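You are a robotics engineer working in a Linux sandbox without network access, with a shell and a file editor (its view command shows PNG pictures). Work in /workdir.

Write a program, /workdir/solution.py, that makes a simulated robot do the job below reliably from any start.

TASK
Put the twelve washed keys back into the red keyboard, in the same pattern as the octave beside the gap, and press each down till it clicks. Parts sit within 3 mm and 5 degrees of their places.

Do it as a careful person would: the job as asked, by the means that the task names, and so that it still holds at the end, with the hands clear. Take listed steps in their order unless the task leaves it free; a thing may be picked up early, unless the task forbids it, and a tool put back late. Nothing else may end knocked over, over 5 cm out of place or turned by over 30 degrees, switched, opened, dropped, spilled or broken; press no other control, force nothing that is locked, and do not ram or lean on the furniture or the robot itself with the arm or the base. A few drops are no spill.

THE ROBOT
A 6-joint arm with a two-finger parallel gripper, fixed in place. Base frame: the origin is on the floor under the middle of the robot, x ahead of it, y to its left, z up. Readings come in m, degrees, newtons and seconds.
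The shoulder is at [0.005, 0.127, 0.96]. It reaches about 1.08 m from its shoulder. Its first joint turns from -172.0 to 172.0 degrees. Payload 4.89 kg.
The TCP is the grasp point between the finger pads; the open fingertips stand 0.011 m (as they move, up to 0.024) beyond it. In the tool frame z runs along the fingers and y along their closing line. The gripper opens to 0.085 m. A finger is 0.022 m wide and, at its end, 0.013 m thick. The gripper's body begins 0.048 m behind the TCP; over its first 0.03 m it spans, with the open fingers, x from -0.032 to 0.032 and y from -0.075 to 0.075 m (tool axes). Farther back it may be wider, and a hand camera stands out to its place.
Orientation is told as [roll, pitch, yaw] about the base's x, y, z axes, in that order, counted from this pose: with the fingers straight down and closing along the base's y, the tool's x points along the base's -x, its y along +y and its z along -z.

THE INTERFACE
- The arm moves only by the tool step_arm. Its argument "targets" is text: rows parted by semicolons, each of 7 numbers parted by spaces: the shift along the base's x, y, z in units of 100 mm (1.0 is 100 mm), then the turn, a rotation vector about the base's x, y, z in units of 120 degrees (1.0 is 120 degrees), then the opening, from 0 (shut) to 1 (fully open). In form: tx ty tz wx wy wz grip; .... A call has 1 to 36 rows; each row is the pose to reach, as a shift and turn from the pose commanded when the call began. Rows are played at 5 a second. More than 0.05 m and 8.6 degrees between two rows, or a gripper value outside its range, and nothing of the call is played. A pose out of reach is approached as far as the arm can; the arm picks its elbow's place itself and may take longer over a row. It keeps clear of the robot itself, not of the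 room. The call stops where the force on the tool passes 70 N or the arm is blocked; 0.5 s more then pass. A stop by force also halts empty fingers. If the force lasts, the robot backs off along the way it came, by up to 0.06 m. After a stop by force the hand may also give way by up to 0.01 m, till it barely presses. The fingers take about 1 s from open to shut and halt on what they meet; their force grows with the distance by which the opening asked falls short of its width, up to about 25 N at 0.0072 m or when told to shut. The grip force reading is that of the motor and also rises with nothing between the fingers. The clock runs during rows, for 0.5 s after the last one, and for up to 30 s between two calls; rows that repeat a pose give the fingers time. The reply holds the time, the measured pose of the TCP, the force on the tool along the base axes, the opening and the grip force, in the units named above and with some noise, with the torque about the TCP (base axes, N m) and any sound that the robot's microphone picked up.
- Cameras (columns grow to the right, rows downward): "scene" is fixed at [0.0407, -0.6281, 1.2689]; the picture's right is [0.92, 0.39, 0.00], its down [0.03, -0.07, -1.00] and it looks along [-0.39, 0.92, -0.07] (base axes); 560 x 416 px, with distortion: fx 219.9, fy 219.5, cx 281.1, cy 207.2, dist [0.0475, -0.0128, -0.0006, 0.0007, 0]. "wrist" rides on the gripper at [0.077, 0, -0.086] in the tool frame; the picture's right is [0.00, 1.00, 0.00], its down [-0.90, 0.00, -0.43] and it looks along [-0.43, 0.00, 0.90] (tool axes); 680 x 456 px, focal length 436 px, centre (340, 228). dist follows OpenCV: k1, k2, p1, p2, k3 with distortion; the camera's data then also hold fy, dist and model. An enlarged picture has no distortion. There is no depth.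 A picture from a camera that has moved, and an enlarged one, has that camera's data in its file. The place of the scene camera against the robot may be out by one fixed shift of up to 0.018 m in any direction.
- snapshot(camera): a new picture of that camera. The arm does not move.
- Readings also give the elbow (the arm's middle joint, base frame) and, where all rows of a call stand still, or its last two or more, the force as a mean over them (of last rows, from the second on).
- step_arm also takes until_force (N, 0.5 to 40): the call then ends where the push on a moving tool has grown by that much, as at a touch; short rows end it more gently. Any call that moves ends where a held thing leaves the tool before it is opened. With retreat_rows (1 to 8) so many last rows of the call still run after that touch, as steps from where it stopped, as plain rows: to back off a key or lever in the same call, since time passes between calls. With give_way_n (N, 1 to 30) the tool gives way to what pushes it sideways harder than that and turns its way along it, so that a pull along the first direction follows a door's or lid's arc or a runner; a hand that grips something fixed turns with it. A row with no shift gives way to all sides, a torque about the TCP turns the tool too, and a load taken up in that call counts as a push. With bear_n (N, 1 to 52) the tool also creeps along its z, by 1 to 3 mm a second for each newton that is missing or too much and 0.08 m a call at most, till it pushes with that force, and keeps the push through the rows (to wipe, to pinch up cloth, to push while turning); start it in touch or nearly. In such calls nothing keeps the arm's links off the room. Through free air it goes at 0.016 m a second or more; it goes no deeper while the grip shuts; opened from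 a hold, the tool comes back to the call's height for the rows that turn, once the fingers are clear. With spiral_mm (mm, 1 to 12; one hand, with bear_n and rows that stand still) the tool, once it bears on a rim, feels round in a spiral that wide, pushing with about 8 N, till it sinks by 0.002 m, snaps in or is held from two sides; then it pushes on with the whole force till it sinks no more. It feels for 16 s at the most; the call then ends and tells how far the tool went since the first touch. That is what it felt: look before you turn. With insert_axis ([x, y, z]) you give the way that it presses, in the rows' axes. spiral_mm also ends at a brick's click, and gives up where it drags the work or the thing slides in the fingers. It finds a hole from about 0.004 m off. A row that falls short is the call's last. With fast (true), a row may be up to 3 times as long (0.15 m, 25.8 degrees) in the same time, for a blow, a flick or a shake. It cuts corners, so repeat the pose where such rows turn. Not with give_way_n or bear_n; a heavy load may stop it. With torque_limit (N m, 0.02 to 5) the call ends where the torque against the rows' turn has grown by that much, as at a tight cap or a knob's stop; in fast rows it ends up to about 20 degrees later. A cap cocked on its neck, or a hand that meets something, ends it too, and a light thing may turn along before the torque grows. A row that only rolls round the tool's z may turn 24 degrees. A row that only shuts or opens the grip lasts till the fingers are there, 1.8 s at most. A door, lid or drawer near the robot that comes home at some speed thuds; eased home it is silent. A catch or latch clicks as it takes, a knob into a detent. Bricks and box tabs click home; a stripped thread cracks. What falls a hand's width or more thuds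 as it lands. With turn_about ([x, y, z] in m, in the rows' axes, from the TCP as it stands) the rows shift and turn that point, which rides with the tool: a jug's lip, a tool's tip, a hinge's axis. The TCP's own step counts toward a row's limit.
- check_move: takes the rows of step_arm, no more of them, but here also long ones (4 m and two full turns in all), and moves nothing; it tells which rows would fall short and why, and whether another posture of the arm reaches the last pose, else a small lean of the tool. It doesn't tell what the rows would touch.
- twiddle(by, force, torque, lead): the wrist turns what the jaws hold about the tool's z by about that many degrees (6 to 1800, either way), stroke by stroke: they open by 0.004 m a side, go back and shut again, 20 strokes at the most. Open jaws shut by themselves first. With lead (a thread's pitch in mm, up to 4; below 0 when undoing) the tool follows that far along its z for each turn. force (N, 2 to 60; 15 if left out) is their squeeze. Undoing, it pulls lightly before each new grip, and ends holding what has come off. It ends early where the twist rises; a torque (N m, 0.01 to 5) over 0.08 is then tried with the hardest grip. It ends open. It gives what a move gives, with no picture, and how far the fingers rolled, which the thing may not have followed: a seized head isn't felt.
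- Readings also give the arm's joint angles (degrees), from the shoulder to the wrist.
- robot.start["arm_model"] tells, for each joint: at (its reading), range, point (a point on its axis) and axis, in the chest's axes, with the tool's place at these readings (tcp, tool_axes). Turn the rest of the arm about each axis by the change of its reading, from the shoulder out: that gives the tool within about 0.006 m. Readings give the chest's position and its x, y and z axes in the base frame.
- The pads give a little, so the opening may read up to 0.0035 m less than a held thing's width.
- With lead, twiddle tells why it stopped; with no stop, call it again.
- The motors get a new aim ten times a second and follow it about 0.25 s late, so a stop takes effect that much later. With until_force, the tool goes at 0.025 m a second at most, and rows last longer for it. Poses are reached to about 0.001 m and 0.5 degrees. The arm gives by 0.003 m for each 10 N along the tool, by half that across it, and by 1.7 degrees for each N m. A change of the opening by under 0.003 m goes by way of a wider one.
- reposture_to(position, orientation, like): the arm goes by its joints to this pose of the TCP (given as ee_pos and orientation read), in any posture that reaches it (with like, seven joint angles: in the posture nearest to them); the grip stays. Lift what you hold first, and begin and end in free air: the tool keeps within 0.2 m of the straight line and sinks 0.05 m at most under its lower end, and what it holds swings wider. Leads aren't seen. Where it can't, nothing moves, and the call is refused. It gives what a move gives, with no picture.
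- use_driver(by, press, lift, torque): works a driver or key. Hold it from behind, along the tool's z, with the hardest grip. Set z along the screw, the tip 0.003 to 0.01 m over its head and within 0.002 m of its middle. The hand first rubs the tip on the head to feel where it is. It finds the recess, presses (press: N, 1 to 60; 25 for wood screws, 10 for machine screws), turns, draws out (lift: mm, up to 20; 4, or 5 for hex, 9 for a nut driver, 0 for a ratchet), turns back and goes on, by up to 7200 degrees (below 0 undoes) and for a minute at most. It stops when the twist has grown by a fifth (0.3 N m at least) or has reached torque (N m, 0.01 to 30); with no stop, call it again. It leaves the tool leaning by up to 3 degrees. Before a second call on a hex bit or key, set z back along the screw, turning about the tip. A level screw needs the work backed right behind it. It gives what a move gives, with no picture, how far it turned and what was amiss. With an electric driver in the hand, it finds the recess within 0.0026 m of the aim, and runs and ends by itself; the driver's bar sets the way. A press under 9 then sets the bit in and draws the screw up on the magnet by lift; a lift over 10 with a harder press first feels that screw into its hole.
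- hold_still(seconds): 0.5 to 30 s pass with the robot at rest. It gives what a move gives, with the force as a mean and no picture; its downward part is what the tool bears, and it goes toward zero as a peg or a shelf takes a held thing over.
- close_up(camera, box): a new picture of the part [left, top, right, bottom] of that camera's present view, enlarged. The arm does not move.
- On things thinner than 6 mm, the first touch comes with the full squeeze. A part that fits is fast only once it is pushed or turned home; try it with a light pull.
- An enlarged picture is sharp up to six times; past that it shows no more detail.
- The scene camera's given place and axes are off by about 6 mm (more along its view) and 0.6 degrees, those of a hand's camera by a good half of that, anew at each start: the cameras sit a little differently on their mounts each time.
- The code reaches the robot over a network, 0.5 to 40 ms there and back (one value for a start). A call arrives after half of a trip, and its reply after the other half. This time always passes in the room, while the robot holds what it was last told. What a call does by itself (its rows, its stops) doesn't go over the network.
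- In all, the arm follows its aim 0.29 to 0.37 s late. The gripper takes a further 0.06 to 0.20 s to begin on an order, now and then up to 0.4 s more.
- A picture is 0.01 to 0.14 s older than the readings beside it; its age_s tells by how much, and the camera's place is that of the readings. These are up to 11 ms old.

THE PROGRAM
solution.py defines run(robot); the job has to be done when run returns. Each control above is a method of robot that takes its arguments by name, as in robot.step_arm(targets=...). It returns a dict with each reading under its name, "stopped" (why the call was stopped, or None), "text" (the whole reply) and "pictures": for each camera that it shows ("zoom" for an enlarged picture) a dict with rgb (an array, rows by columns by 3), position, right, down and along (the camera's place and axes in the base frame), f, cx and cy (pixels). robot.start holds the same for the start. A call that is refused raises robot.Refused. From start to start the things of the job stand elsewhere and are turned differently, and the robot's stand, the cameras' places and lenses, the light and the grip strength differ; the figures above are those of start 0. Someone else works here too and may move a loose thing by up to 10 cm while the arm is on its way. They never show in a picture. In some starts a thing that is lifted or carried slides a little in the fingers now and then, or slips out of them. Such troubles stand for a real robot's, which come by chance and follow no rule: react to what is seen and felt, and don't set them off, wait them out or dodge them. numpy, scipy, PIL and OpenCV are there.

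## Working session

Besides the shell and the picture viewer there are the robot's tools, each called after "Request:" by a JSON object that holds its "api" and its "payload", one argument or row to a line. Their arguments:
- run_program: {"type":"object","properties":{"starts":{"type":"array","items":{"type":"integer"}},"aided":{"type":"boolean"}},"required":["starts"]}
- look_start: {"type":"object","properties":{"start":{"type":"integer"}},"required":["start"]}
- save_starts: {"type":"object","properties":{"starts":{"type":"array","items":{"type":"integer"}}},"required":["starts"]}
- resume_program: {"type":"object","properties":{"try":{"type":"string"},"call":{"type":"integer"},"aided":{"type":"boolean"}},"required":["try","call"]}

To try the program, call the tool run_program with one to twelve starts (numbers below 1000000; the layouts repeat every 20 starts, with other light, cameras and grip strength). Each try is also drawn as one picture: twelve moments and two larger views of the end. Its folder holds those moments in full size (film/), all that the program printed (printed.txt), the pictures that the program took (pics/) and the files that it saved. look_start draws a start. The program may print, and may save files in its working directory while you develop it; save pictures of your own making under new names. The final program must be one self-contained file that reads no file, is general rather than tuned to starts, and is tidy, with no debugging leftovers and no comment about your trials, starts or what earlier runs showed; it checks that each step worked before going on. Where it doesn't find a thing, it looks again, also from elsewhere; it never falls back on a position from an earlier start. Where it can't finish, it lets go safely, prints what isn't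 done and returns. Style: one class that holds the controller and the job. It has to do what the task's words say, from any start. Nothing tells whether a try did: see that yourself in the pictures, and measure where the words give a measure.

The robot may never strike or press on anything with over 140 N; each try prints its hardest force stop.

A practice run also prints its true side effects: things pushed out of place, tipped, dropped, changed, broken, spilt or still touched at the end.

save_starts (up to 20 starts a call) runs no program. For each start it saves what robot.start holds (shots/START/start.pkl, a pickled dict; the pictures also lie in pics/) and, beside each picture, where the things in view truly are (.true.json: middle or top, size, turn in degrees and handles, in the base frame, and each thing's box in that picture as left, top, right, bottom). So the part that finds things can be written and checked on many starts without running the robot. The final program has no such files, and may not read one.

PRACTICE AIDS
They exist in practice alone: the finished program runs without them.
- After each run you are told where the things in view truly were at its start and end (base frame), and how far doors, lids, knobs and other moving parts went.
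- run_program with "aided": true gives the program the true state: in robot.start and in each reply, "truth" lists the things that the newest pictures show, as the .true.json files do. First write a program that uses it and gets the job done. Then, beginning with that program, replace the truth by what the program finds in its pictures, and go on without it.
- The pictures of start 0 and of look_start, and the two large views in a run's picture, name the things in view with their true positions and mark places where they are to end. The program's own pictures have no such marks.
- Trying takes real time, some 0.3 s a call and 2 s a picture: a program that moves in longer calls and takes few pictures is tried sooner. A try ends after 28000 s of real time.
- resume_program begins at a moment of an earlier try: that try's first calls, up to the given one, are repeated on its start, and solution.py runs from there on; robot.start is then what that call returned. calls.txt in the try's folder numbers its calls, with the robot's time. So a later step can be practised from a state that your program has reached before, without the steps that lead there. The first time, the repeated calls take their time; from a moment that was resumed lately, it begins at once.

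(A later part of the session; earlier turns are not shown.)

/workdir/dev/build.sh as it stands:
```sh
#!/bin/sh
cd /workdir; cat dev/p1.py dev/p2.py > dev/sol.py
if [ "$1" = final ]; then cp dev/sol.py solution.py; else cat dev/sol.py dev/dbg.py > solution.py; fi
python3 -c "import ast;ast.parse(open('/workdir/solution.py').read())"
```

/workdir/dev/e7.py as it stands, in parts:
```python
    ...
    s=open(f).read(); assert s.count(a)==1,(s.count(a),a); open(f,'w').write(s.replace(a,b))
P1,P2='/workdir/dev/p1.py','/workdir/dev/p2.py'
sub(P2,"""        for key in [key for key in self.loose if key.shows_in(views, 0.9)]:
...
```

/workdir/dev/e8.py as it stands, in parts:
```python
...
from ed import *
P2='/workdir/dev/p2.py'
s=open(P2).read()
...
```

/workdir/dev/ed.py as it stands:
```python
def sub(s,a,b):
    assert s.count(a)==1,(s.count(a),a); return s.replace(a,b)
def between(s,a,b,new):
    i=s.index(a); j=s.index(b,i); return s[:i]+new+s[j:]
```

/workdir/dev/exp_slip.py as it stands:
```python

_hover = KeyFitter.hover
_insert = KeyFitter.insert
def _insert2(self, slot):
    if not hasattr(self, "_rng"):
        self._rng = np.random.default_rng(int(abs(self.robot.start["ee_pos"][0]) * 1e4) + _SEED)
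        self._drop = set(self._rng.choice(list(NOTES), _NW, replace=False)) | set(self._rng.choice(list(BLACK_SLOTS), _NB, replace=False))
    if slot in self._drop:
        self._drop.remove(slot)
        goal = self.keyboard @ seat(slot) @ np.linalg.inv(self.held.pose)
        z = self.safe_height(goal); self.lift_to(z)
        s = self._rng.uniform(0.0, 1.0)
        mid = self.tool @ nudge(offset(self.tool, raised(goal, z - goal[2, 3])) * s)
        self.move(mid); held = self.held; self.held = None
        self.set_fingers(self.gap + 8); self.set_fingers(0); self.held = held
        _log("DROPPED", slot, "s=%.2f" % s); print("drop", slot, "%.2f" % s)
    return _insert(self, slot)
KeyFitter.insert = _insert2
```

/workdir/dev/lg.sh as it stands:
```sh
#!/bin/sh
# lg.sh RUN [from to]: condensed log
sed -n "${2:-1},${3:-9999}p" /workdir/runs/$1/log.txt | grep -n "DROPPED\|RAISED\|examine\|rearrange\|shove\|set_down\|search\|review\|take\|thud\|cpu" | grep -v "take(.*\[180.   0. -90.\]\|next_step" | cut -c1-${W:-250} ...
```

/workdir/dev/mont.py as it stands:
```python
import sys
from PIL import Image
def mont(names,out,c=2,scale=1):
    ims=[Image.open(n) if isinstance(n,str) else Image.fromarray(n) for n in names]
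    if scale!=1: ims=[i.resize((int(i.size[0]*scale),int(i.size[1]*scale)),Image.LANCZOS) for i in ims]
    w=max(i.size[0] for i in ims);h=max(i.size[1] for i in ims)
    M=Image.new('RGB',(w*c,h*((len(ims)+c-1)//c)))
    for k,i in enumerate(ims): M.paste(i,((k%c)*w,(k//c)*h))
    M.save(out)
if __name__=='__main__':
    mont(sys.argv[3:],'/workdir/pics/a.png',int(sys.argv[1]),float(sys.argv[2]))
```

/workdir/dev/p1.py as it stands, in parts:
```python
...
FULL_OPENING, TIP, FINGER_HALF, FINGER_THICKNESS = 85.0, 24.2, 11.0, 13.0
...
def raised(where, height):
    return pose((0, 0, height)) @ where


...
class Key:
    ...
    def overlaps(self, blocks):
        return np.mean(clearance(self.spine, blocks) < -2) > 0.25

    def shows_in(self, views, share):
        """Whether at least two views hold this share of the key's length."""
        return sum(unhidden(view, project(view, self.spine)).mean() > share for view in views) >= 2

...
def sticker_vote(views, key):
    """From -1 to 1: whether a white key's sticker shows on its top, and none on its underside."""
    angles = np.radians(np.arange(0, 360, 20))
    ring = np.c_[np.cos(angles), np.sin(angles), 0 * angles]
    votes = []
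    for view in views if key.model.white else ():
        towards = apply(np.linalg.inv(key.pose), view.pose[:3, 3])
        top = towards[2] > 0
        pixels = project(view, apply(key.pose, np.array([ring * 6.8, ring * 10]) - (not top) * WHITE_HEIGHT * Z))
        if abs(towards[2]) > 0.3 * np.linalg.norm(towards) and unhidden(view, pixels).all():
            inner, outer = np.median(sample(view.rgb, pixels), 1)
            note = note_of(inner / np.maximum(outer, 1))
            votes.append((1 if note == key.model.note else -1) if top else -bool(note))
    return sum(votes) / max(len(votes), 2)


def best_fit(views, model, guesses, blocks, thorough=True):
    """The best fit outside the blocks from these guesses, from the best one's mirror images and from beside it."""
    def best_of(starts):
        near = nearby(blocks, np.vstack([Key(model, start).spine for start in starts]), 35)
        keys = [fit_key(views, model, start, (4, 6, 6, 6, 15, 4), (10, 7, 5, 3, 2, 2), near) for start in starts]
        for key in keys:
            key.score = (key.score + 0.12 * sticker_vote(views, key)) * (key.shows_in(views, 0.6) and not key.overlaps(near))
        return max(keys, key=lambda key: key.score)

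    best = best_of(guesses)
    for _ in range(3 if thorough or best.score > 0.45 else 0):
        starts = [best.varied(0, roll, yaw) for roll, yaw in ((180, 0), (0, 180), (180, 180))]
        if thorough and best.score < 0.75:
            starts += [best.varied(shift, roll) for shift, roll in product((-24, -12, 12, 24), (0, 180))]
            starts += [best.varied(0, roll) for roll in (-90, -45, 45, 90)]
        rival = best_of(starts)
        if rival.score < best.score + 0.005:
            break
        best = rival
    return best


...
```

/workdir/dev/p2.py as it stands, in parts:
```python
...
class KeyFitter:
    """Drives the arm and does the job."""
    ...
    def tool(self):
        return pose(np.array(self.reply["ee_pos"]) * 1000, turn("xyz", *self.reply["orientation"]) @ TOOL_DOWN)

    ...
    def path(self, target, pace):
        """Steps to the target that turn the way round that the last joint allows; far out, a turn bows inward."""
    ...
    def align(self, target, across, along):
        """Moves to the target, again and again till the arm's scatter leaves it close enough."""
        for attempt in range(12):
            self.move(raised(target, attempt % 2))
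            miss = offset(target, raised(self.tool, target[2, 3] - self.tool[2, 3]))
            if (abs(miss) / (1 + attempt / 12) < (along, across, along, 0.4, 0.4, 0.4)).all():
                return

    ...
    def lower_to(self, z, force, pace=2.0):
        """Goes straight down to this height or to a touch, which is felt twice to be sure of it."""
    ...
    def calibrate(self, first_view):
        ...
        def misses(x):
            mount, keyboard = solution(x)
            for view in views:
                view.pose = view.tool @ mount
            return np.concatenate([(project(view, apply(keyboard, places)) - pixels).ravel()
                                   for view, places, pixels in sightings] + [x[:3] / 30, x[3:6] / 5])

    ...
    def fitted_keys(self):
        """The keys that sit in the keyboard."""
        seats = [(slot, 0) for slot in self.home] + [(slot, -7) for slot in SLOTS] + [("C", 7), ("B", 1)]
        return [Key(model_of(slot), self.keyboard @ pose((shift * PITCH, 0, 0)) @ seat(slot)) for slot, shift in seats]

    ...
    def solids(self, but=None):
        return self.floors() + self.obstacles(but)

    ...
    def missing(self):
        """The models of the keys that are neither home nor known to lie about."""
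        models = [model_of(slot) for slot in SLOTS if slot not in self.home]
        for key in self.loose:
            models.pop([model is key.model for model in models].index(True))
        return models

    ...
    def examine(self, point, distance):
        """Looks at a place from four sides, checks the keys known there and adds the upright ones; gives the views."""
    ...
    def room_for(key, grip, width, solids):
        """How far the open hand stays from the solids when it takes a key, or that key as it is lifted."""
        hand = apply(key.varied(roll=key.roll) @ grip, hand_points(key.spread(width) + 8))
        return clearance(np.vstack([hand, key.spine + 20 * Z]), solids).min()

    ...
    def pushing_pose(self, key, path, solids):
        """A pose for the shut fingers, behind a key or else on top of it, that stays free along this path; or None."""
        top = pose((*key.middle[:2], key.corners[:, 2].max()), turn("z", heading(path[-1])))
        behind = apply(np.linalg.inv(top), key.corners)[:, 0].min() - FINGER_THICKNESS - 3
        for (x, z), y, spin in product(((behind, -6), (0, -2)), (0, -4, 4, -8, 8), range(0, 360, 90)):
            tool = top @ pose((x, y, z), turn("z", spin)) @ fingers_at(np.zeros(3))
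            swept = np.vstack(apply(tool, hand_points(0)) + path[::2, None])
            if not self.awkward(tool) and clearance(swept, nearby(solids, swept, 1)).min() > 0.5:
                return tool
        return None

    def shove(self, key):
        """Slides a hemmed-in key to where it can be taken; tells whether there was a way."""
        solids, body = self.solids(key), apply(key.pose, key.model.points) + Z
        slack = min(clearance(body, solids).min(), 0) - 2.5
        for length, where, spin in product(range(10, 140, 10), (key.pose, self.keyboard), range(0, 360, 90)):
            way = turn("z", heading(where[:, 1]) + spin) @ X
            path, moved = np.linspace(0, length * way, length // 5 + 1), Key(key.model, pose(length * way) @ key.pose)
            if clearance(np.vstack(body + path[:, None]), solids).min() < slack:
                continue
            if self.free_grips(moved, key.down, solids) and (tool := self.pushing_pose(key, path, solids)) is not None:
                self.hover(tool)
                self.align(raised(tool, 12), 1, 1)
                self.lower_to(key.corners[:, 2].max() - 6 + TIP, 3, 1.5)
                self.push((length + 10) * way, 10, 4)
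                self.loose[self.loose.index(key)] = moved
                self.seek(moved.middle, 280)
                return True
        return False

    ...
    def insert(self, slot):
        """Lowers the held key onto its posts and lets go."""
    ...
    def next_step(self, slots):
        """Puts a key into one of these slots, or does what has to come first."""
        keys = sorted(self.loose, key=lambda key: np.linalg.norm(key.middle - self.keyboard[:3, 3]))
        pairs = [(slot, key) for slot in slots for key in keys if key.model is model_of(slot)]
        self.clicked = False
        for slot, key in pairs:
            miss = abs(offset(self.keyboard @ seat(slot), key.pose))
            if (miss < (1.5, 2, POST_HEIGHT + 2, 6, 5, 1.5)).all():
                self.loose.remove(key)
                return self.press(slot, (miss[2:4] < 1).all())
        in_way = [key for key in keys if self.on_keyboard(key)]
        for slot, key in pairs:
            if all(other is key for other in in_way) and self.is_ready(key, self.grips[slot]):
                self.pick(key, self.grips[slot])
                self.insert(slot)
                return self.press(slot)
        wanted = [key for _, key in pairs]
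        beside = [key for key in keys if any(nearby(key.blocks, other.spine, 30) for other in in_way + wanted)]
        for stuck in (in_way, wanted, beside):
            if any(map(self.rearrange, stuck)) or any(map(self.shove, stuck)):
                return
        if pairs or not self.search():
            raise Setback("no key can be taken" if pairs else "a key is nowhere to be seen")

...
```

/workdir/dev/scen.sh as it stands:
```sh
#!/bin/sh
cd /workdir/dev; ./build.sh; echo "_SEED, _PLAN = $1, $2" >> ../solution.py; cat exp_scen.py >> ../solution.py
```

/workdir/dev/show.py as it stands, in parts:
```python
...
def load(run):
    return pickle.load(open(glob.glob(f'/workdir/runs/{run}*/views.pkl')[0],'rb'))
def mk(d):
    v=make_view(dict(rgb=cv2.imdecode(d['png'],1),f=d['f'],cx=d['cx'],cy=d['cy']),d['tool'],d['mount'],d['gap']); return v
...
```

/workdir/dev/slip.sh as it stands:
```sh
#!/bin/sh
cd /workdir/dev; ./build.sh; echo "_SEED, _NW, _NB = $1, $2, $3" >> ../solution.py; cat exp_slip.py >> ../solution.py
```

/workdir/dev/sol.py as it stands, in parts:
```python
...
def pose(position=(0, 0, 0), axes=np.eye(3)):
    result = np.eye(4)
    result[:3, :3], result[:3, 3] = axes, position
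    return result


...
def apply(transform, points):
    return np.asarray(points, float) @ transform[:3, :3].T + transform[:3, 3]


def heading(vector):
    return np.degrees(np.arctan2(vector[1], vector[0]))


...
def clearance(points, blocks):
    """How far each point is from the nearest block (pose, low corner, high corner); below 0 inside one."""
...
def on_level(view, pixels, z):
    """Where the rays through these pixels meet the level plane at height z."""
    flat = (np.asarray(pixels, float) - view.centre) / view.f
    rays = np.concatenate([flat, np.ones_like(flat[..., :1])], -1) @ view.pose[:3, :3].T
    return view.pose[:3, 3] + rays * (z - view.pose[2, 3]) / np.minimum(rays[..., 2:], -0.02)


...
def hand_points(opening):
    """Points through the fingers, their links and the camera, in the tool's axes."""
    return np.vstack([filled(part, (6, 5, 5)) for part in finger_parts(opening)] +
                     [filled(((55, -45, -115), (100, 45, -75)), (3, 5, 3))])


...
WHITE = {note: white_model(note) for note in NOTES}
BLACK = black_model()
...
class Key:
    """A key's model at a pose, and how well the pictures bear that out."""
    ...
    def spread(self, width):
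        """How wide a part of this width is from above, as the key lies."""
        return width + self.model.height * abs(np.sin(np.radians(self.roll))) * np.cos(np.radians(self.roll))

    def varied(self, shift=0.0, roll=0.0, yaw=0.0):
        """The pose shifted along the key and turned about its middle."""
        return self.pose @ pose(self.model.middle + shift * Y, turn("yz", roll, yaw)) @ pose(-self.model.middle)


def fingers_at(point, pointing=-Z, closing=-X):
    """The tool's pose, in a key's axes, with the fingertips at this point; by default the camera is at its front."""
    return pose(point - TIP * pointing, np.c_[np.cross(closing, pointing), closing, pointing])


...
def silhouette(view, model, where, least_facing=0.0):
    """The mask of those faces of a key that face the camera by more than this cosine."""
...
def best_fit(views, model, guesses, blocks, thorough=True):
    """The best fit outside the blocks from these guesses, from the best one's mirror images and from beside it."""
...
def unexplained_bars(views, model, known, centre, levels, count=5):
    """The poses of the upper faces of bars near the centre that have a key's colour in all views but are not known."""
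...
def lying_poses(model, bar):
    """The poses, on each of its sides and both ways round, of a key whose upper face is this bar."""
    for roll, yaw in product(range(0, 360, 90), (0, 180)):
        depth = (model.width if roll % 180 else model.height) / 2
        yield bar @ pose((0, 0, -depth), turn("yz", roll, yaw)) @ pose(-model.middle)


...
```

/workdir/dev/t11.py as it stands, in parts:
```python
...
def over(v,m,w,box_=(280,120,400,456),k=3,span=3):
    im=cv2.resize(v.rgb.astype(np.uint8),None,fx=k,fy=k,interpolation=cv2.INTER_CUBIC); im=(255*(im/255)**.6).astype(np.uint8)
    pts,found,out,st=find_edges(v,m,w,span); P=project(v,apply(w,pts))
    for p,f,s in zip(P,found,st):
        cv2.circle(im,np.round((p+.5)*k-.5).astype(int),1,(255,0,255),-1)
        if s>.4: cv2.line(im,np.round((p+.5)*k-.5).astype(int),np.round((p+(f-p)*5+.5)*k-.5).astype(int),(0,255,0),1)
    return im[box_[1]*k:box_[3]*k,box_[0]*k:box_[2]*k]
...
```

View /workdir/pics/a.png

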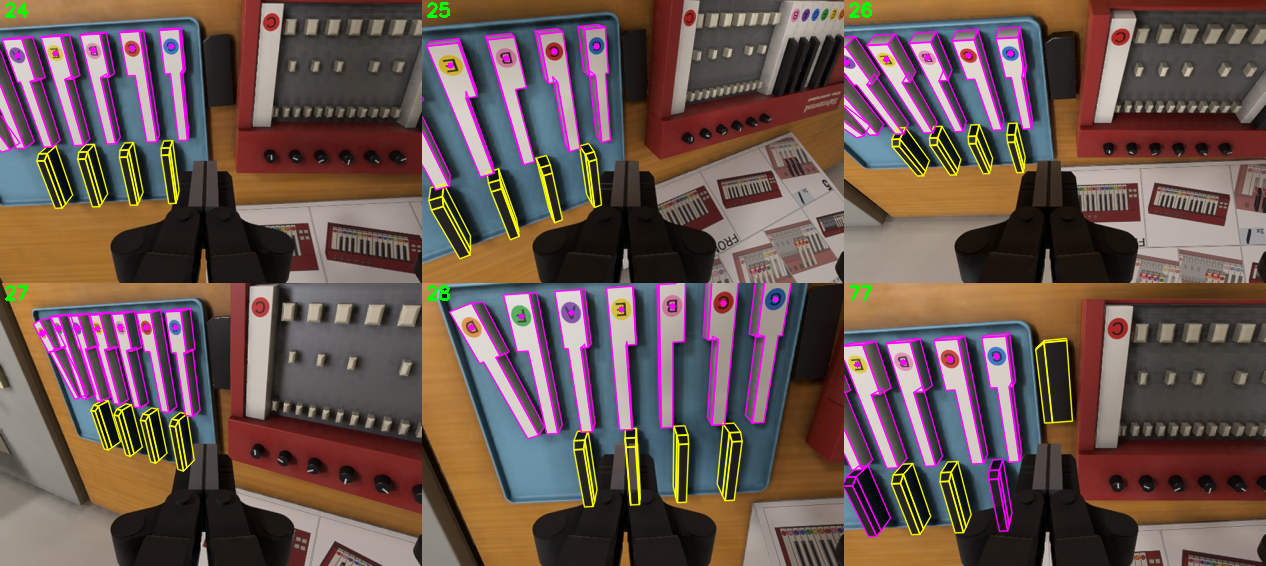

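```bash
cd /workdir; cat > dev/t22.py <<'EOF'
import sys; sys.path.insert(0,'/workdir/dev')
from show import *
np.set_printoptions(precision=1, suppress=True, linewidth=200)
import time
def fake(d):
    k=KeyFitter.__new__(KeyFitter); k.keyboard=d['keyboard']; k.tray=d['tray']; k.home=d['home']
    k.loose=[Key(WHITE.get(n,BLACK),w) for n,w,q in d.get('fits',[])]; return k
def fmt(q): return "%s %s q%.2f"%(q.middle, Rotation.from_matrix(q.pose[:3,:3]).as_euler('zxy',degrees=True),q.score)
if __name__=='__main__':
  V=load(sys.argv[1])
  for n in map(int,sys.argv[2:]):
    views=[mk(d) for d in V[n:n+4]]; k=fake(V[n]); model=BLACK
    k.loose=[q for q in k.loose if q.pose[2,2]>.9]
    v=views[0]; point=on_level(v, v.centre+[0,-.15*v.f], k.desk+25)
    bars=unexplained_bars(views, model, k.fitted_keys()+k.loose, point, k.desk+np.arange(12,80,6))
    print('view',n)
    for bar in bars:
        q=best_fit(views,model,list(lying_poses(model,bar)),k.solids())
        print('  bar',bar[:3,3],'%.0f'%heading(bar[:,1]),'->',fmt(q))
EOF
python3 dev/t22.py 033_start9 24 33 41
```

```text
view 24
  bar [277.9 597.2 738.5] -134 -> [282.6 597.2 730.3] [-5.5 44.4 80.7] q0.48
  bar [287.9 593.2 732.5] -134 -> [284.8 595.8 727.1] [ 2.3 44.7 93. ] q0.51
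  bar [281.9 583.2 768.5] -138 -> [285.8 583.4 753.2] [135.6  -8.7 -10.5] q0.34
  bar [437.9 503.2 732.5] -134 -> [435.6 501.  728. ] [135.5  -1.5  -2.4] q0.50
  bar [265.9 759.2 768.5] 130 -> [265.9 759.2 753.3] [40.  0.  0.] q0.00
view 33
  bar [283.6 616.9 732.5] 178 -> [282.  618.9 718.9] [ 85.5 -43.7   3.6] q0.22
  bar [291.6 600.9 732.5] -110 -> [294.  593.5 724.8] [ 11.3  15.3 136.3] q0.31
  bar [283.6 606.9 738.5] 178 -> [280.6 610.  730.1] [91.9 -2.5  2.8] q0.22
  bar [465.6 620.9 732.5] -134 -> [469.2 610.2 727.4] [ -8.1 -44.1 -79. ] q0.51
  bar [487.6 564.9 732.5] -134 -> [498.5 571.3 723.3] [-134.1    3.9  175.1] q0.42
view 41
  bar [280.2 595.6 738.5] -138 -> [285. 596. 727.] [-1.2 44.8 88.6] q0.52
  bar [272.2 601.6 738.5] -138 -> [281.7 600.1 725.6] [-0.9 43.7 87.9] q0.59
  bar [282.2 581.6 768.5] -138 -> [284.4 581.4 750.5] [-134.7    6.5  173.8] q0.35
  bar [438.2 503.6 732.5] -134 -> [435.8 500.8 728. ] [135.3  -3.1  -3.5] q0.48
  bar [290.2 591.6 732.5] -126 -> [285.1 596.1 726.7] [-1.3 44.9 88.3] q0.52
```

```bash
cd /workdir; cat > dev/t23.py <<'EOF'
from t22 import *
def tones(views,key):
    out=[]
    for v in views:
        m=(cv2.erode(silhouette(v,key.model,key.pose,.33),np.ones((3,3)))>0)&(v.free>0)
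        if m.sum()>50: out.append(np.percentile((2*v.high-v.low)[m],[50,75]))
    return np.array(out).T.round().astype(int).tolist()
for run,ns in (('033_start9',(24,33,41)),('032_start14',(95,99,104,140)),('031_start10',()),):
  V=load(run)
  for n in ns:
    views=[mk(d) for d in V[n:n+4]]; k=fake(V[n]); model=BLACK
    k.loose=[q for q in k.loose if q.pose[2,2]>.9]
    v=views[0]; point=on_level(v, v.centre+[0,-.15*v.f], k.desk+25)
    bars=unexplained_bars(views, model, k.fitted_keys()+k.loose, point, k.desk+np.arange(12,80,6))
    print(run,'view',n,[tones(views,q) for q in k.loose if not q.model.white][:1])
    for bar in bars:
        q=best_fit(views,model,list(lying_poses(model,bar)),k.solids())
        if q.score>.4: print('  ',fmt(q),tones(views,q))
import glob
for r in sorted(glob.glob('/workdir/runs/030_*'))+sorted(glob.glob('/workdir/runs/028_*')):
    V=load(r.split('/')[-1]); n=next(i for i,d in enumerate(V) if len(d.get('fits',[]))==12)
    views=[mk(d) for d in V[n:n+4]]; k=fake(V[n])
    print(r[-8:],[tones(views,q)[1] for q in k.loose if not q.model.white])
EOF
cd dev; python3 t23.py
```

```text
033_start9 view 24 [[[37, 32, 42, 28], [39, 36, 45, 36]]]
   [282.6 597.2 730.3] [-5.5 44.4 80.7] q0.48 [[36, 29, 40, 42], [39, 31, 42, 48]]
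   [284.8 595.8 727.1] [ 2.3 44.7 93. ] q0.51 [[36, 30, 41, 43], [39, 32, 43, 51]]
   [435.6 501.  728. ] [135.5  -1.5  -2.4] q0.50 [[72, 61, 84, 82], [101, 81, 114, 217]]
033_start9 view 33 [[[43, 38, 47, 26], [45, 40, 50, 38]]]
   [469.2 610.2 727.4] [ -8.1 -44.1 -79. ] q0.51 [[51, 45, 62, 38], [98, 51, 100, 42]]
   [498.5 571.3 723.3] [-134.1    3.9  175.1] q0.42 [[52, 46, 62, 27], [66, 101, 83, 36]]
033_start9 view 41 [[[29, 39, 29, 20], [41, 40, 49, 26]]]
   [285. 596. 727.] [-1.2 44.8 88.6] q0.52 [[38, 28, 39, 39], [41, 30, 41, 46]]
   [281.7 600.1 725.6] [-0.9 43.7 87.9] q0.59 [[37, 27, 39, 43], [40, 29, 41, 166]]
   [435.8 500.8 728. ] [135.3  -3.1  -3.5] q0.48 [[74, 57, 80, 76], [101, 76, 106, 165]]
   [285.1 596.1 726.7] [-1.3 44.9 88.3] q0.52 [[38, 28, 39, 40], [41, 30, 41, 47]]
032_start14 view 95 []
   [286.4 668.  727.1] [ 2.3 45.4 94.6] q0.52 [[53, 50, 57, 183], [57, 53, 61, 306]]
   [286.  669.9 732.1] [168.6  48.1  88.1] q0.55 [[53, 48, 58, 207], [57, 52, 61, 306]]
   [287.4 668.3 726.2] [-3.2 45.1 86.1] q0.54 [[52, 50, 58, 181], [56, 53, 61, 306]]
   [287.  668.2 726.5] [179.2  45.3  89.6] q0.52 [[53, 50, 57, 182], [57, 53, 61, 306]]
032_start14 view 99 []
   [282.3 672.4 726.5] [-1.7 46.8 87.8] q0.72 [[50, 35, 48, 220], [54, 38, 51, 280]]
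   [286.7 668.  726.7] [ 2.2 44.9 94.4] q0.50 [[52, 37, 50, 57], [56, 40, 52, 278]]
   [386.4 612.4 731. ] [  0.1 -38.7 -89.1] q0.76 [[60, 50, 54, 61], [62, 52, 56, 63]]
032_start14 view 104 []
   [387.1 612.4 730.4] [ -0.  -37.8 -89.8] q0.88 [[51, 46, 49, 53], [52, 48, 50, 55]]
   [282.3 672.3 727. ] [-1.2 46.8 88.5] q0.77 [[39, 45, 42, 46], [42, 47, 45, 49]]
   [282.3 672.2 727.3] [-2.6 46.8 86.6] q0.79 [[39, 45, 42, 46], [42, 47, 46, 49]]
   [282.2 672.7 726.5] [-0.5 46.8 89.2] q0.79 [[39, 45, 42, 46], [42, 47, 46, 49]]
   [387.1 612.7 725.6] [ -9.1 -37.9 -88.6] q0.79 [[51, 47, 49, 53], [53, 49, 51, 55]]
032_start14 view 140 []
   [205.4 705.3 741.8] [133.8   7.4   5.6] q0.51 [[97, 49, 129, 85], [249, 71, 268, 249]]
_start16 [[51, 48, 55, 55], [53, 61, 53, 52], [48, 48, 51, 51], [53, 49, 54, 50], [47, 49, 63, 50]]
_start17 [[49, 44, 60, 46], [46, 42, 54, 53], [54, 47, 47, 44], [51, 46, 46, 45], [62, 40, 48, 45]]
_start19 [[46, 48, 44, 49], [49, 52, 49, 52], [50, 51, 47, 46], [43, 46, 43, 46], [52, 47, 47, 46]]
_start26 [[42, 47, 49, 50], [46, 48, 50, 50], [48, 55, 51, 47], [50, 48, 53, 46], [39, 49, 48, 48]]
_start33 [[38, 56, 45, 44], [53, 53, 60, 45], [44, 58, 46, 53], [53, 51, 55, 49], [63, 51, 60, 45]]
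_start38 [[62, 54, 64, 48], [51, 55, 59, 48], [53, 56, 60, 54], [63, 61, 68, 49], [57, 56, 67, 52]]
_start14 [[50, 46, 56, 59], [58, 50, 61, 59], [54, 47, 57, 61], [62, 57, 64, 50], [60, 53, 63, 53]]
_start15 [[48, 51, 47, 43], [38, 47, 44, 45], [50, 53, 50, 42], [46, 48, 46, 46], [45, 44, 42, 47]]
8_start4 [[53, 54, 55, 62], [62, 50, 58, 58], [59, 53, 57, 60], [64, 52, 60, 55], [49, 51, 55, 57]]
```

```bash
cd /workdir; cat > dev/e9.py <<'EOF'
import sys; sys.path.insert(0,'/workdir/dev')
from ed import *
P1,P2='/workdir/dev/p1.py','/workdir/dev/p2.py'
s=open(P1).read()
s=sub(s,"    for view in views if key.model.white else ():\n","    for view in views:\n")
s=sub(s,"def best_fit(",'''def darkness_vote(views, key):
    """From -1 to 1: whether the place of a black key is dark and colourless all over."""
    tones = []
    for view in views:
        inside = cv2.erode(silhouette(view, key.model, key.pose, 0.33), np.ones((3, 3))) & view.free > 0
        if inside.sum() > 50:
            tones.append(np.percentile(2 * view.high[inside] - view.low[inside], 75))
    return np.clip((80 - np.median(tones)) / 20, -1, 1) if tones else 0


def best_fit(''')
s=sub(s,"""            key.score = (key.score + 0.12 * sticker_vote(views, key)) * (key.shows_in(views, 0.6) and not key.overlaps(near))
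""","""            key.score += 0.12 * (sticker_vote if model.white else darkness_vote)(views, key)
            key.score *= key.shows_in(views, 0.6) and not key.overlaps(near)
""")
open(P1,'w').write(s)
s=open(P2).read()
s=sub(s,"""        for (x, z), y, spin in product(((behind, -6), (0, -2)), (0, -4, 4, -8, 8), range(0, 360, 90)):
""","""        middle = key.middle[2] - top[2, 3]
        places = (behind, middle - 2), (behind, middle + 2.5), (0, -2)
        for (x, z), y, spin in product(places, (0, -4, 4, -8, 8), range(0, 360, 90)):
""")
s=sub(s,"""                self.align(raised(tool, 12), 1, 1)
                self.lower_to(key.corners[:, 2].max() - 6 + TIP, 3, 1.5)
""","""                self.align(raised(tool, 20), 1, 1)
                self.lower_to(min(tool[2, 3], key.middle[2] + 2.5 + TIP), 3, 1.5)
""")
open(P2,'w').write(s)
EOF
python3 dev/e9.py; dev/build.sh; python3 dev/t22.py 033_start9 24 33; python3 dev/t22.py 032_start14 95 140;  dev/scen.sh 0 "[(True, 100, 150), (False, 205, 225), (True, 200, 230), (True, 0, 150)]"
```

```text
view 24
  bar [277.9 597.2 738.5] -134 -> [282.6 597.2 730.3] [-5.5 44.4 80.7] q0.60
  bar [287.9 593.2 732.5] -134 -> [284.8 595.8 727.1] [ 2.3 44.7 93. ] q0.63
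  bar [281.9 583.2 768.5] -138 -> [285.8 583.4 753.2] [135.6  -8.7 -10.5] q0.46
  bar [437.9 503.2 732.5] -134 -> [435.6 501.  728. ] [135.5  -1.5  -2.4] q0.38
  bar [265.9 759.2 768.5] 130 -> [265.9 759.2 753.3] [40.  0.  0.] q-0.00
view 33
  bar [283.6 616.9 732.5] 178 -> [282.  618.9 718.9] [ 85.5 -43.7   3.6] q0.10
  bar [291.6 600.9 732.5] -110 -> [287.7 601.9 719.9] [164.3  11.3  31.4] q0.35
  bar [283.6 606.9 738.5] 178 -> [280.6 610.  730.1] [91.9 -2.5  2.8] q0.10
  bar [465.6 620.9 732.5] -134 -> [471.3 613.3 726.3] [  14.4  -42.3 -110.2] q0.55
  bar [487.6 564.9 732.5] -134 -> [498.5 571.3 723.3] [-134.1    3.9  175.1] q0.45
view 95
  bar [284.3 662.6 738.2] -138 -> [286.4 668.  727.1] [ 2.3 45.4 94.6] q0.64
  bar [272.3 664.6 750.2] -138 -> [286.  669.9 732.1] [168.6  48.1  88.1] q0.67
  bar [294.3 658.6 732.2] -134 -> [287.4 668.3 726.2] [-3.2 45.1 86.1] q0.66
  bar [210.3 812.6 768.2] 134 -> [210.3 812.5 753.1] [44. -0.  0.] q-0.00
  bar [260.3 628.6 732.2] -130 -> [287.  668.2 726.5] [179.2  45.3  89.6] q0.64
view 140
  bar [211.6 708.1 750.2] -138 -> [205.4 705.3 741.8] [133.8   7.4   5.6] q0.39
  bar [189.6 834.1 768.2] 134 -> [190.4 836.4 753.2] [42.7 -2.4  2.4] q0.00
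  bar [231.6 790.1 768.2] 130 -> [231.6 790.1 753.1] [40.  0. -0.] q-0.00
  bar [287.6 650.1 732.2] -134 -> [272.4 636.  725.6] [-39.5 -20.6 -25.8] q0.22
  bar [261.6 756.1 768.2] 130 -> [261.8 755.9 753.3] [40.  -0.2  0.1] q-0.00
```

Request:
{"api": "run_program", "payload": {
  "starts": [14,9,12]
}}

```text
start 14: the program ran to its end; ended at 868 s after 536 calls; force stops 0; side effects: none; picture: runs/034_start14/film.png
truly, at the start (base frame, m): practice keyboard middle [0.103, 0.821, 0.75], turned -47.0 degrees; red dot key middle [0.326, 0.578, 0.734], turned -45.0 degrees; orange dot key middle [0.482, 0.422, 0.734], turned -45.0 degrees; yellow dot key middle [0.388, 0.515, 0.734], turned -45.0 degrees; green dot key middle [0.45, 0.453, 0.734], turned -45.0 degrees; blue dot key middle [0.295, 0.609, 0.734], turned -45.0 degrees; purple dot key middle [0.419, 0.484, 0.734], turned -45.0 degrees; pink dot key middle [0.357, 0.547, 0.734], turned -45.0 degrees; black key middle [0.394, 0.677, 0.739], turned -45.0 degrees; black key middle [0.433, 0.638, 0.739], turned -45.0 degrees; black key middle [0.472, 0.599, 0.739], turned -45.0 degrees; black key middle [0.511, 0.56, 0.739], turned -45.0 degrees; black key middle [0.549, 0.521, 0.739], turned -45.0 degrees; drying tray middle [0.421, 0.548, 0.726], turned -45.0 degrees
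truly, at the end (base frame, m): orange dot key middle [0.478, 0.434, 0.734], turned 149.0 degrees; yellow dot key middle [0.389, 0.516, 0.734], turned -45.0 degrees; green dot key middle [0.449, 0.457, 0.734], turned -43.0 degrees; purple dot key middle [0.434, 0.509, 0.734], turned -30.0 degrees; pink dot key middle [0.358, 0.547, 0.734], turned -45.0 degrees; black key middle [0.394, 0.678, 0.739], turned -45.0 degrees; black key middle [0.433, 0.639, 0.739], turned -45.0 degrees; black key middle [0.472, 0.6, 0.739], turned -45.0 degrees; black key middle [0.493, 0.536, 0.739], turned -45.0 degrees; black key middle [0.553, 0.53, 0.739], turned -45.0 degrees; drying tray middle [0.421, 0.549, 0.726], turned -45.0 degrees; valve guard middle [0.569, 0.194, 0.747], turned 45.0 degrees
0 A x=129 ready 18 s
1 F# x=222 ready 43 s
2 D x=226 ready 305 s
3 D x=29 ready 204 s

start 9: the program ran to its end; ended at 137 s after 113 calls; force stops 0; side effects: none; picture: runs/034_start9/film.png
truly, at the start (base frame, m): practice keyboard middle [0.139, 0.792, 0.75], turned -48.0 degrees; red dot key middle [0.361, 0.542, 0.734], turned -45.0 degrees; orange dot key middle [0.517, 0.387, 0.734], turned -45.0 degrees; yellow dot key middle [0.424, 0.48, 0.734], turned -45.0 degrees; green dot key middle [0.486, 0.418, 0.734], turned -45.0 degrees; blue dot key middle [0.33, 0.573, 0.734], turned -45.0 degrees; purple dot key middle [0.455, 0.449, 0.734], turned -45.0 degrees; pink dot key middle [0.392, 0.511, 0.734], turned -45.0 degrees; black key middle [0.429, 0.641, 0.739], turned -45.0 degrees; black key middle [0.468, 0.602, 0.739], turned -45.0 degrees; black key middle [0.507, 0.564, 0.739], turned -45.0 degrees; black key middle [0.546,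 0.525, 0.739], turned -45.0 degrees; black key middle [0.585, 0.486, 0.739], turned -45.0 degrees; drying tray middle [0.456, 0.513, 0.726], turned -45.0 degrees; valve guard middle [0.605, 0.159, 0.747], turned 45.0 degrees
truly, at the end (base frame, m): practice keyboard middle [0.139, 0.792, 0.75], turned -48.0 degrees; red dot key middle [0.361, 0.542, 0.734], turned -45.0 degrees; orange dot key middle [0.455, 0.541, 0.734], turned -45.0 degrees; yellow dot key middle [0.424, 0.48, 0.734], turned -45.0 degrees; green dot key middle [0.486, 0.418, 0.734], turned -45.0 degrees; blue dot key middle [0.33, 0.573, 0.734], turned -45.0 degrees; purple dot key middle [0.455, 0.449, 0.734], turned -45.0 degrees; pink dot key middle [0.393, 0.512, 0.734], turned -45.0 degrees; black key middle [0.429, 0.641, 0.739], turned -45.0 degrees; black key middle [0.468, 0.602, 0.739], turned -45.0 degrees; black key middle [0.507, 0.564, 0.739], turned -45.0 degrees; black key middle [0.546, 0.525, 0.739], turned -45.0 degrees; black key middle [0.585, 0.486, 0.739], turned -45.0 degrees; drying tray middle [0.456, 0.513, 0.726], turned -45.0 degrees; valve guard middle [0.605, 0.159, 0.747], turned 45.0 degrees; tall power valve middle [0.767, 0.187, 0.796], turned -35.0 degrees
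0 D x=109 ready 17 s
Traceback (most recent call last):
  File "solution.py", line 1444, in run
    KeyFitter(robot).run()
    ~~~~~~~~~~~~~~~~~~~~^^
  File "solution.py", line 1462, in _scen
    self.pick = pick; pick(key, self.grips[slot])
                      ~~~~^^^^^^^^^^^^^^^^^^^^^^^
  File "solution.py", line 1395, in g
    r = f(self, *a, **k); return r
  File "solution.py", line 1213, in pick
    raise Setback("the key is no longer where it was")
<run_path>.Setback: the key is no longer where it was

start 12: the program ran to its end; ended at 859 s after 565 calls; force stops 0; side effects: none; picture: runs/034_start12/film.png
truly, at the start (base frame, m): practice keyboard middle [0.012, 0.785, 0.75], turned -50.0 degrees; red dot key middle [0.22, 0.542, 0.734], turned -45.0 degrees; orange dot key middle [0.375, 0.387, 0.734], turned -45.0 degrees; yellow dot key middle [0.282, 0.48, 0.734], turned -45.0 degrees; green dot key middle [0.344, 0.418, 0.734], turned -45.0 degrees; blue dot key middle [0.189, 0.573, 0.734], turned -45.0 degrees; purple dot key middle [0.313, 0.449, 0.734], turned -45.0 degrees; pink dot key middle [0.251, 0.511, 0.734], turned -45.0 degrees; black key middle [0.288, 0.641, 0.739], turned -45.0 degrees; black key middle [0.327, 0.602, 0.739], turned -45.0 degrees; black key middle [0.366, 0.564, 0.739], turned -45.0 degrees; black key middle [0.404, 0.525, 0.739], turned -45.0 degrees; black key middle [0.443, 0.486, 0.739], turned -45.0 degrees
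truly, at the end (base frame, m): practice keyboard middle [0.012, 0.785, 0.75], turned -50.0 degrees; red dot key middle [0.22, 0.542, 0.734], turned -45.0 degrees; orange dot key middle [0.371, 0.4, 0.734], turned -30.0 degrees; yellow dot key middle [0.282, 0.48, 0.734], turned -45.0 degrees; green dot key middle [0.374, 0.453, 0.734], turned -45.0 degrees; blue dot key middle [0.189, 0.573, 0.734], turned -45.0 degrees; purple dot key middle [0.313, 0.449, 0.734], turned -45.0 degrees; pink dot key middle [0.251, 0.511, 0.734], turned -45.0 degrees; black key middle [0.285, 0.626, 0.739], turned 120.0 degrees; black key middle [0.327, 0.602, 0.739], turned -45.0 degrees; black key middle [0.366, 0.564, 0.739], turned -45.0 degrees; black key middle [0.405, 0.525, 0.739], turned -45.0 degrees; black key middle [0.443, 0.486, 0.739], turned -45.0 degrees; drying tray middle [0.315, 0.513, 0.726], turned -45.0 degrees; valve guard middle [0.463, 0.159, 0.747], turned 45.0 degrees
0 F x=128 ready 78 s
1 F# x=212 ready 132 s
2 D x=204 FAILED 544 s
```

```bash
cd /workdir; dev/build.sh
```

```text
(no output)
```

```bash
cd /workdir; grep -A2 "pick(blk" runs/034_start9/log.txt | cut -c1-170; grep "examine" runs/034_start9/log.txt | cut -c1-330; dev/lg.sh 034_start12 | sed 's/|.*\( D\[[^q]*q[0-9.]*\).*/ \1/; s/|.*//' | sed -n '/DROPPED D/,$p' | grep -v "False\|examine" | cut -c1-150| head -36;  dev/lg.sh 034_start14 | sed 's/|.*\( D\[[^q]*q[0-9.]*\).*/ \1/; s/|.*//' | sed -n '/DROPPED D x=226/,/DROPPED D x=29/p' | grep -v "False\|examine" | cut -c1-150
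```

```text
 t128 pick(blk[579.7 489.6 755.4][ -0.    0.7 -36.2]q0.62, [ 0.   0.  12.2][180.   0. -90.]) -> RAISED Setback('the key is no longer where it was')
    fit view22 blk[579.6 489.7 755.4][ -0.    0.7 -35.5]q0.47
Traceback (most recent call last):
87:DROPPED D x=204
98: t346 shove(D[110.2 560.5 743.7][ -1.7 31.9 -49.2]q1.04) -> True
104: t380 rearrange(D[ 63. 531. 740.][ 0.3 0.8 -48.5]q1.04) -> True
109: t394 set_down([-0. -0. -1.]) -> D[345.9 356.6 744.4][ 0. 0. -29.9]q0.00
117: t425 rearrange(D[345.5 358. 743.9][ 0.2 -0. -29.6]q1.07) -> True
122: t439 set_down([-0. -0. -1.]) -> D[345.9 356.6 744.4][ 0. 0. -29.9]q0.00
130: t468 rearrange(D[346.1 356.7 743.4][ 0.2 0.1 -29.8]q1.07) -> True
135: t481 set_down([-0. -0. -1.]) -> D[345.9 356.6 744.4][ 0. 0. -29.9]q0.00
143: t508 rearrange(D[344.8 357.2 743.8][ 0.2 0.1 -30. ]q1.07) -> True
148: t521 set_down([-0. -0. -1.]) -> D[345.9 356.6 744.4][ 0. 0. -29.9]q0.00
156: t550 rearrange(D[345.6 356.3 743.6][ 0.2 0.1 -29.8]q1.06) -> True
161: t562 set_down([-0. -0. -1.]) -> D[345.9 356.6 744.4][ 0. 0. -29.9]q0.00
169: t591 rearrange(D[345.7 356.7 744.1][ 0.2 0.2 -29.9]q1.07) -> True
174: t607 set_down([-0. -0. -1.]) -> D[345.9 356.6 744.4][ 0. 0. -29.9]q0.00
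182: t636 rearrange(D[345.8 356.8 743.9][ 0.2 0. -29.8]q1.08) -> True
187: t648 set_down([-0. -0. -1.]) -> D[345.9 356.6 744.4][ 0. 0. -29.9]q0.00
195: t677 rearrange(D[345.3 356.6 743.8][ 0.2 0.2 -29.8]q1.08) -> True
200: t690 set_down([-0. -0. -1.]) -> D[345.9 356.6 744.4][ 0. 0. -29.9]q0.00
208: t722 rearrange(D[346.8 357.2 743.7][ 0.2 -0.1 -29.8]q1.07) -> True
213: t736 set_down([-0. -0. -1.]) -> D[345.9 356.6 744.4][ 0. 0. -29.9]q0.00
221: t767 rearrange(D[346.1 356.2 743.7][ 0.2 0.1 -29.9]q1.08) -> True
226: t781 set_down([-0. -0. -1.]) -> D[345.9 356.6 744.4][ 0. 0. -29.9]q0.00
234: t810 rearrange(D[345. 357. 743.4][ 0.2 -0.1 -29.6]q1.07) -> True
239: t823 set_down([-0. -0. -1.]) -> D[345.9 356.6 744.4][ 0. 0. -29.9]q0.00
249:cpu 249 views 101
77:DROPPED D x=226
88: t312 shove(D[196.3 589.7 730.4][-175.7 -55.9 130.7]q0.69) -> True
94: t346 rearrange(D[172.1 566.3 733. ][-82.6 -87.1 37.3]q0.93) -> True
95: t350 take(D[172.1 566.3 733. ][-82.6 -87.1 37.3]q0.93, [ 18.3 0. -10. ][ 90. 0. -90.], 20.00)
99: t359 set_down([-1. -0. -0.]) -> D[510.8 473.2 735.3][150.1 -90. 0. ]q0.00
107: t396 rearrange(D[508.6 474.7 737.1][ -91.3 -86.8 -119.8]q0.96) -> True
108: t408 take(D[508.6 474.7 737.1][ -91.3 -86.8 -119.8]q0.96, [ 24.5 117.1 -10. ][ 90. 0. -45.], 20.00)
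112: t417 set_down([-0. -1. -0.]) -> D[484.4 456.3 741.7][ 90. 0. -134.9]q0.00
120: t454 rearrange(D[484.1 457.1 741.8][ 89.9 0.1 -133.6]q0.80) -> True
121: t469 take(D[484.1 457.1 741.8][ 89.9 0.1 -133.6]q0.80, [ 0. 87.1 7.9][180. -45. -90.], 13.20)
125: t479 set_down([-0. -0. -1.]) -> D[544.5 520.6 744.2][ 0. 0. 150.1]q0.00
133: t520 rearrange(D[541. 514.3 784.5][-21.2 -0.2 149.9]q1.01) -> True
134: t531 take(D[541. 514.3 784.5][-21.2 -0.2 149.9]q1.01, [ 0. 45. 7.2][180. 0. 90.], 13.20)
138: t539 set_down([-0. -0. -1.]) -> D[544.5 520.6 744.2][ 0. 0. 150.1]q0.00
146: t570 rearrange(D[614.2 462.3 740.1][ -0.2 0.1 132.6]q1.07) -> True
147: t582 take(D[614.2 462.3 740.1][ -0.2 0.1 132.6]q1.07, [ 0. 45. 7.2][180. 0. 90.], 13.20)
151: t595 set_down([-0. -0. -1.]) -> D[452.6 392.1 744.2][ 0. 0. -29.9]q0.00
166:DROPPED D x=29
```

```bash
cd /workdir; cat > dev/t24.py <<'EOF'
from t22 import *
V=load('034_start12'); d=V[-1]; k=fake(d)
key=next(q for q in k.loose if q.model.note=='D'); print(fmt(key))
grip=fingers_at(key.model.grip)
print(k.room_for(key,grip,key.model.width,k.solids(key)))
hand=apply(key.varied(roll=key.roll)@grip,hand_points(key.spread(key.model.width)+8))
c=clearance(hand,k.solids(key)); print(apply(np.linalg.inv(key.pose),hand[np.argmin(c)]),c.min())
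for q in k.loose: print(q.model.note, clearance(hand,q.blocks).min().round(1),end='; ')
EOF
cd dev; python3 t24.py; python3 show.py 034_start14 3 0.62 $(grep -o "t497 examine.*view[0-9]*,\|t49[0-9] examine[^v]*view[0-9]*\|t50[0-9] examine[^v]*view[0-9]*" ../runs/034_start14/log.txt | head -1 | grep -o "view[0-9]*" | head -1 | tr -d view) ; sed -n 125,133p ../runs/034_start14/log.txt | cut -c1-200
```

```text
[370.9 400.3 733.9] [-30.    0.2  -0.1] q0.00
-2.1823444209828207
[-25.1  56.5 -10.7] -2.1823444209828207
None 48.0; None 185.8; None 120.4; G 192.7; C 148.8; A 25.6; F -2.2; None 63.2; None 71.9; E 59.9; B 103.9; D 3.5;    t479 set_down([-0. -0. -1.]) -> D[544.5 520.6 744.2][  0.    0.  150.1]q0.00
    t481 free_place([-0. -0. -1.]) -> [544.5 520.6 744.2][  0.    0.  150.1]
    t494 align([501.  445.1 767.5][180.  -45.   60.1], 1.50, 1.50) miss [ 0.9 -0.2 -0.6 -0.3 -0.2  0.1]
    t498 lower_to(747.45, 3, 1.50) tip-kb -15.0 F[-1.8, -1.2, 2.9]
    t500 set_fingers(19.50) gap 19.6
   t502 seek([519.8 477.6 734.2], 280)
    t502 examine([519.8 477.6 734.2], 280) -> [view58, view59, view60, view61] missing # | #0.87 #0.90 G1.08 C1.07 B1.07 F1.03 E1.08 A1.02 #1.00 #0.86 D[541.  514.3 784.5][-21.2  -0.2 149.9]q1.01
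 t520 next_step([D])
  t520 rearrange(D[541.  514.3 784.5][-21.2  -0.2 149.9]q1.01) -> True
```

```bash
cd /workdir; cat > dev/e10.py <<'EOF'
import sys; sys.path.insert(0,'/workdir/dev')
from ed import *
P1,P2='/workdir/dev/p1.py','/workdir/dev/p2.py'
s=open(P1).read()
s=sub(s,'"""From -1 to 1: whether the place of a black key is dark and colourless all over."""','"""From 0 down to -1: how far the place of a black key is from being dark and colourless all over."""')
s=sub(s,"np.clip((80 - np.median(tones)) / 20, -1, 1)","np.clip((70 - np.median(tones)) / 25, -1, 0)")
s=sub(s,"""            starts += [best.varied(0, roll) for roll in (-90, -45, 45, 90)]
""","""            starts += [best.varied(0, roll) for roll in (-90, -45, 45, 90)] + [best.varied(yaw=yaw) for yaw in (-9, 9)]
""")
open(P1,'w').write(s)
s=open(P2).read()
s=sub(s,'''        """Puts a key into one of these slots, or does what has to come first."""
''','''        """Puts a key into one of these slots, or does what has to come first."""
        if self.missing():
            self.examine(apply(self.tray, 25 * Z), 420)
''')
open(P2,'w').write(s)
EOF
python3 dev/e10.py; dev/slip.sh 5 1 1
```

```text
(no output)
```

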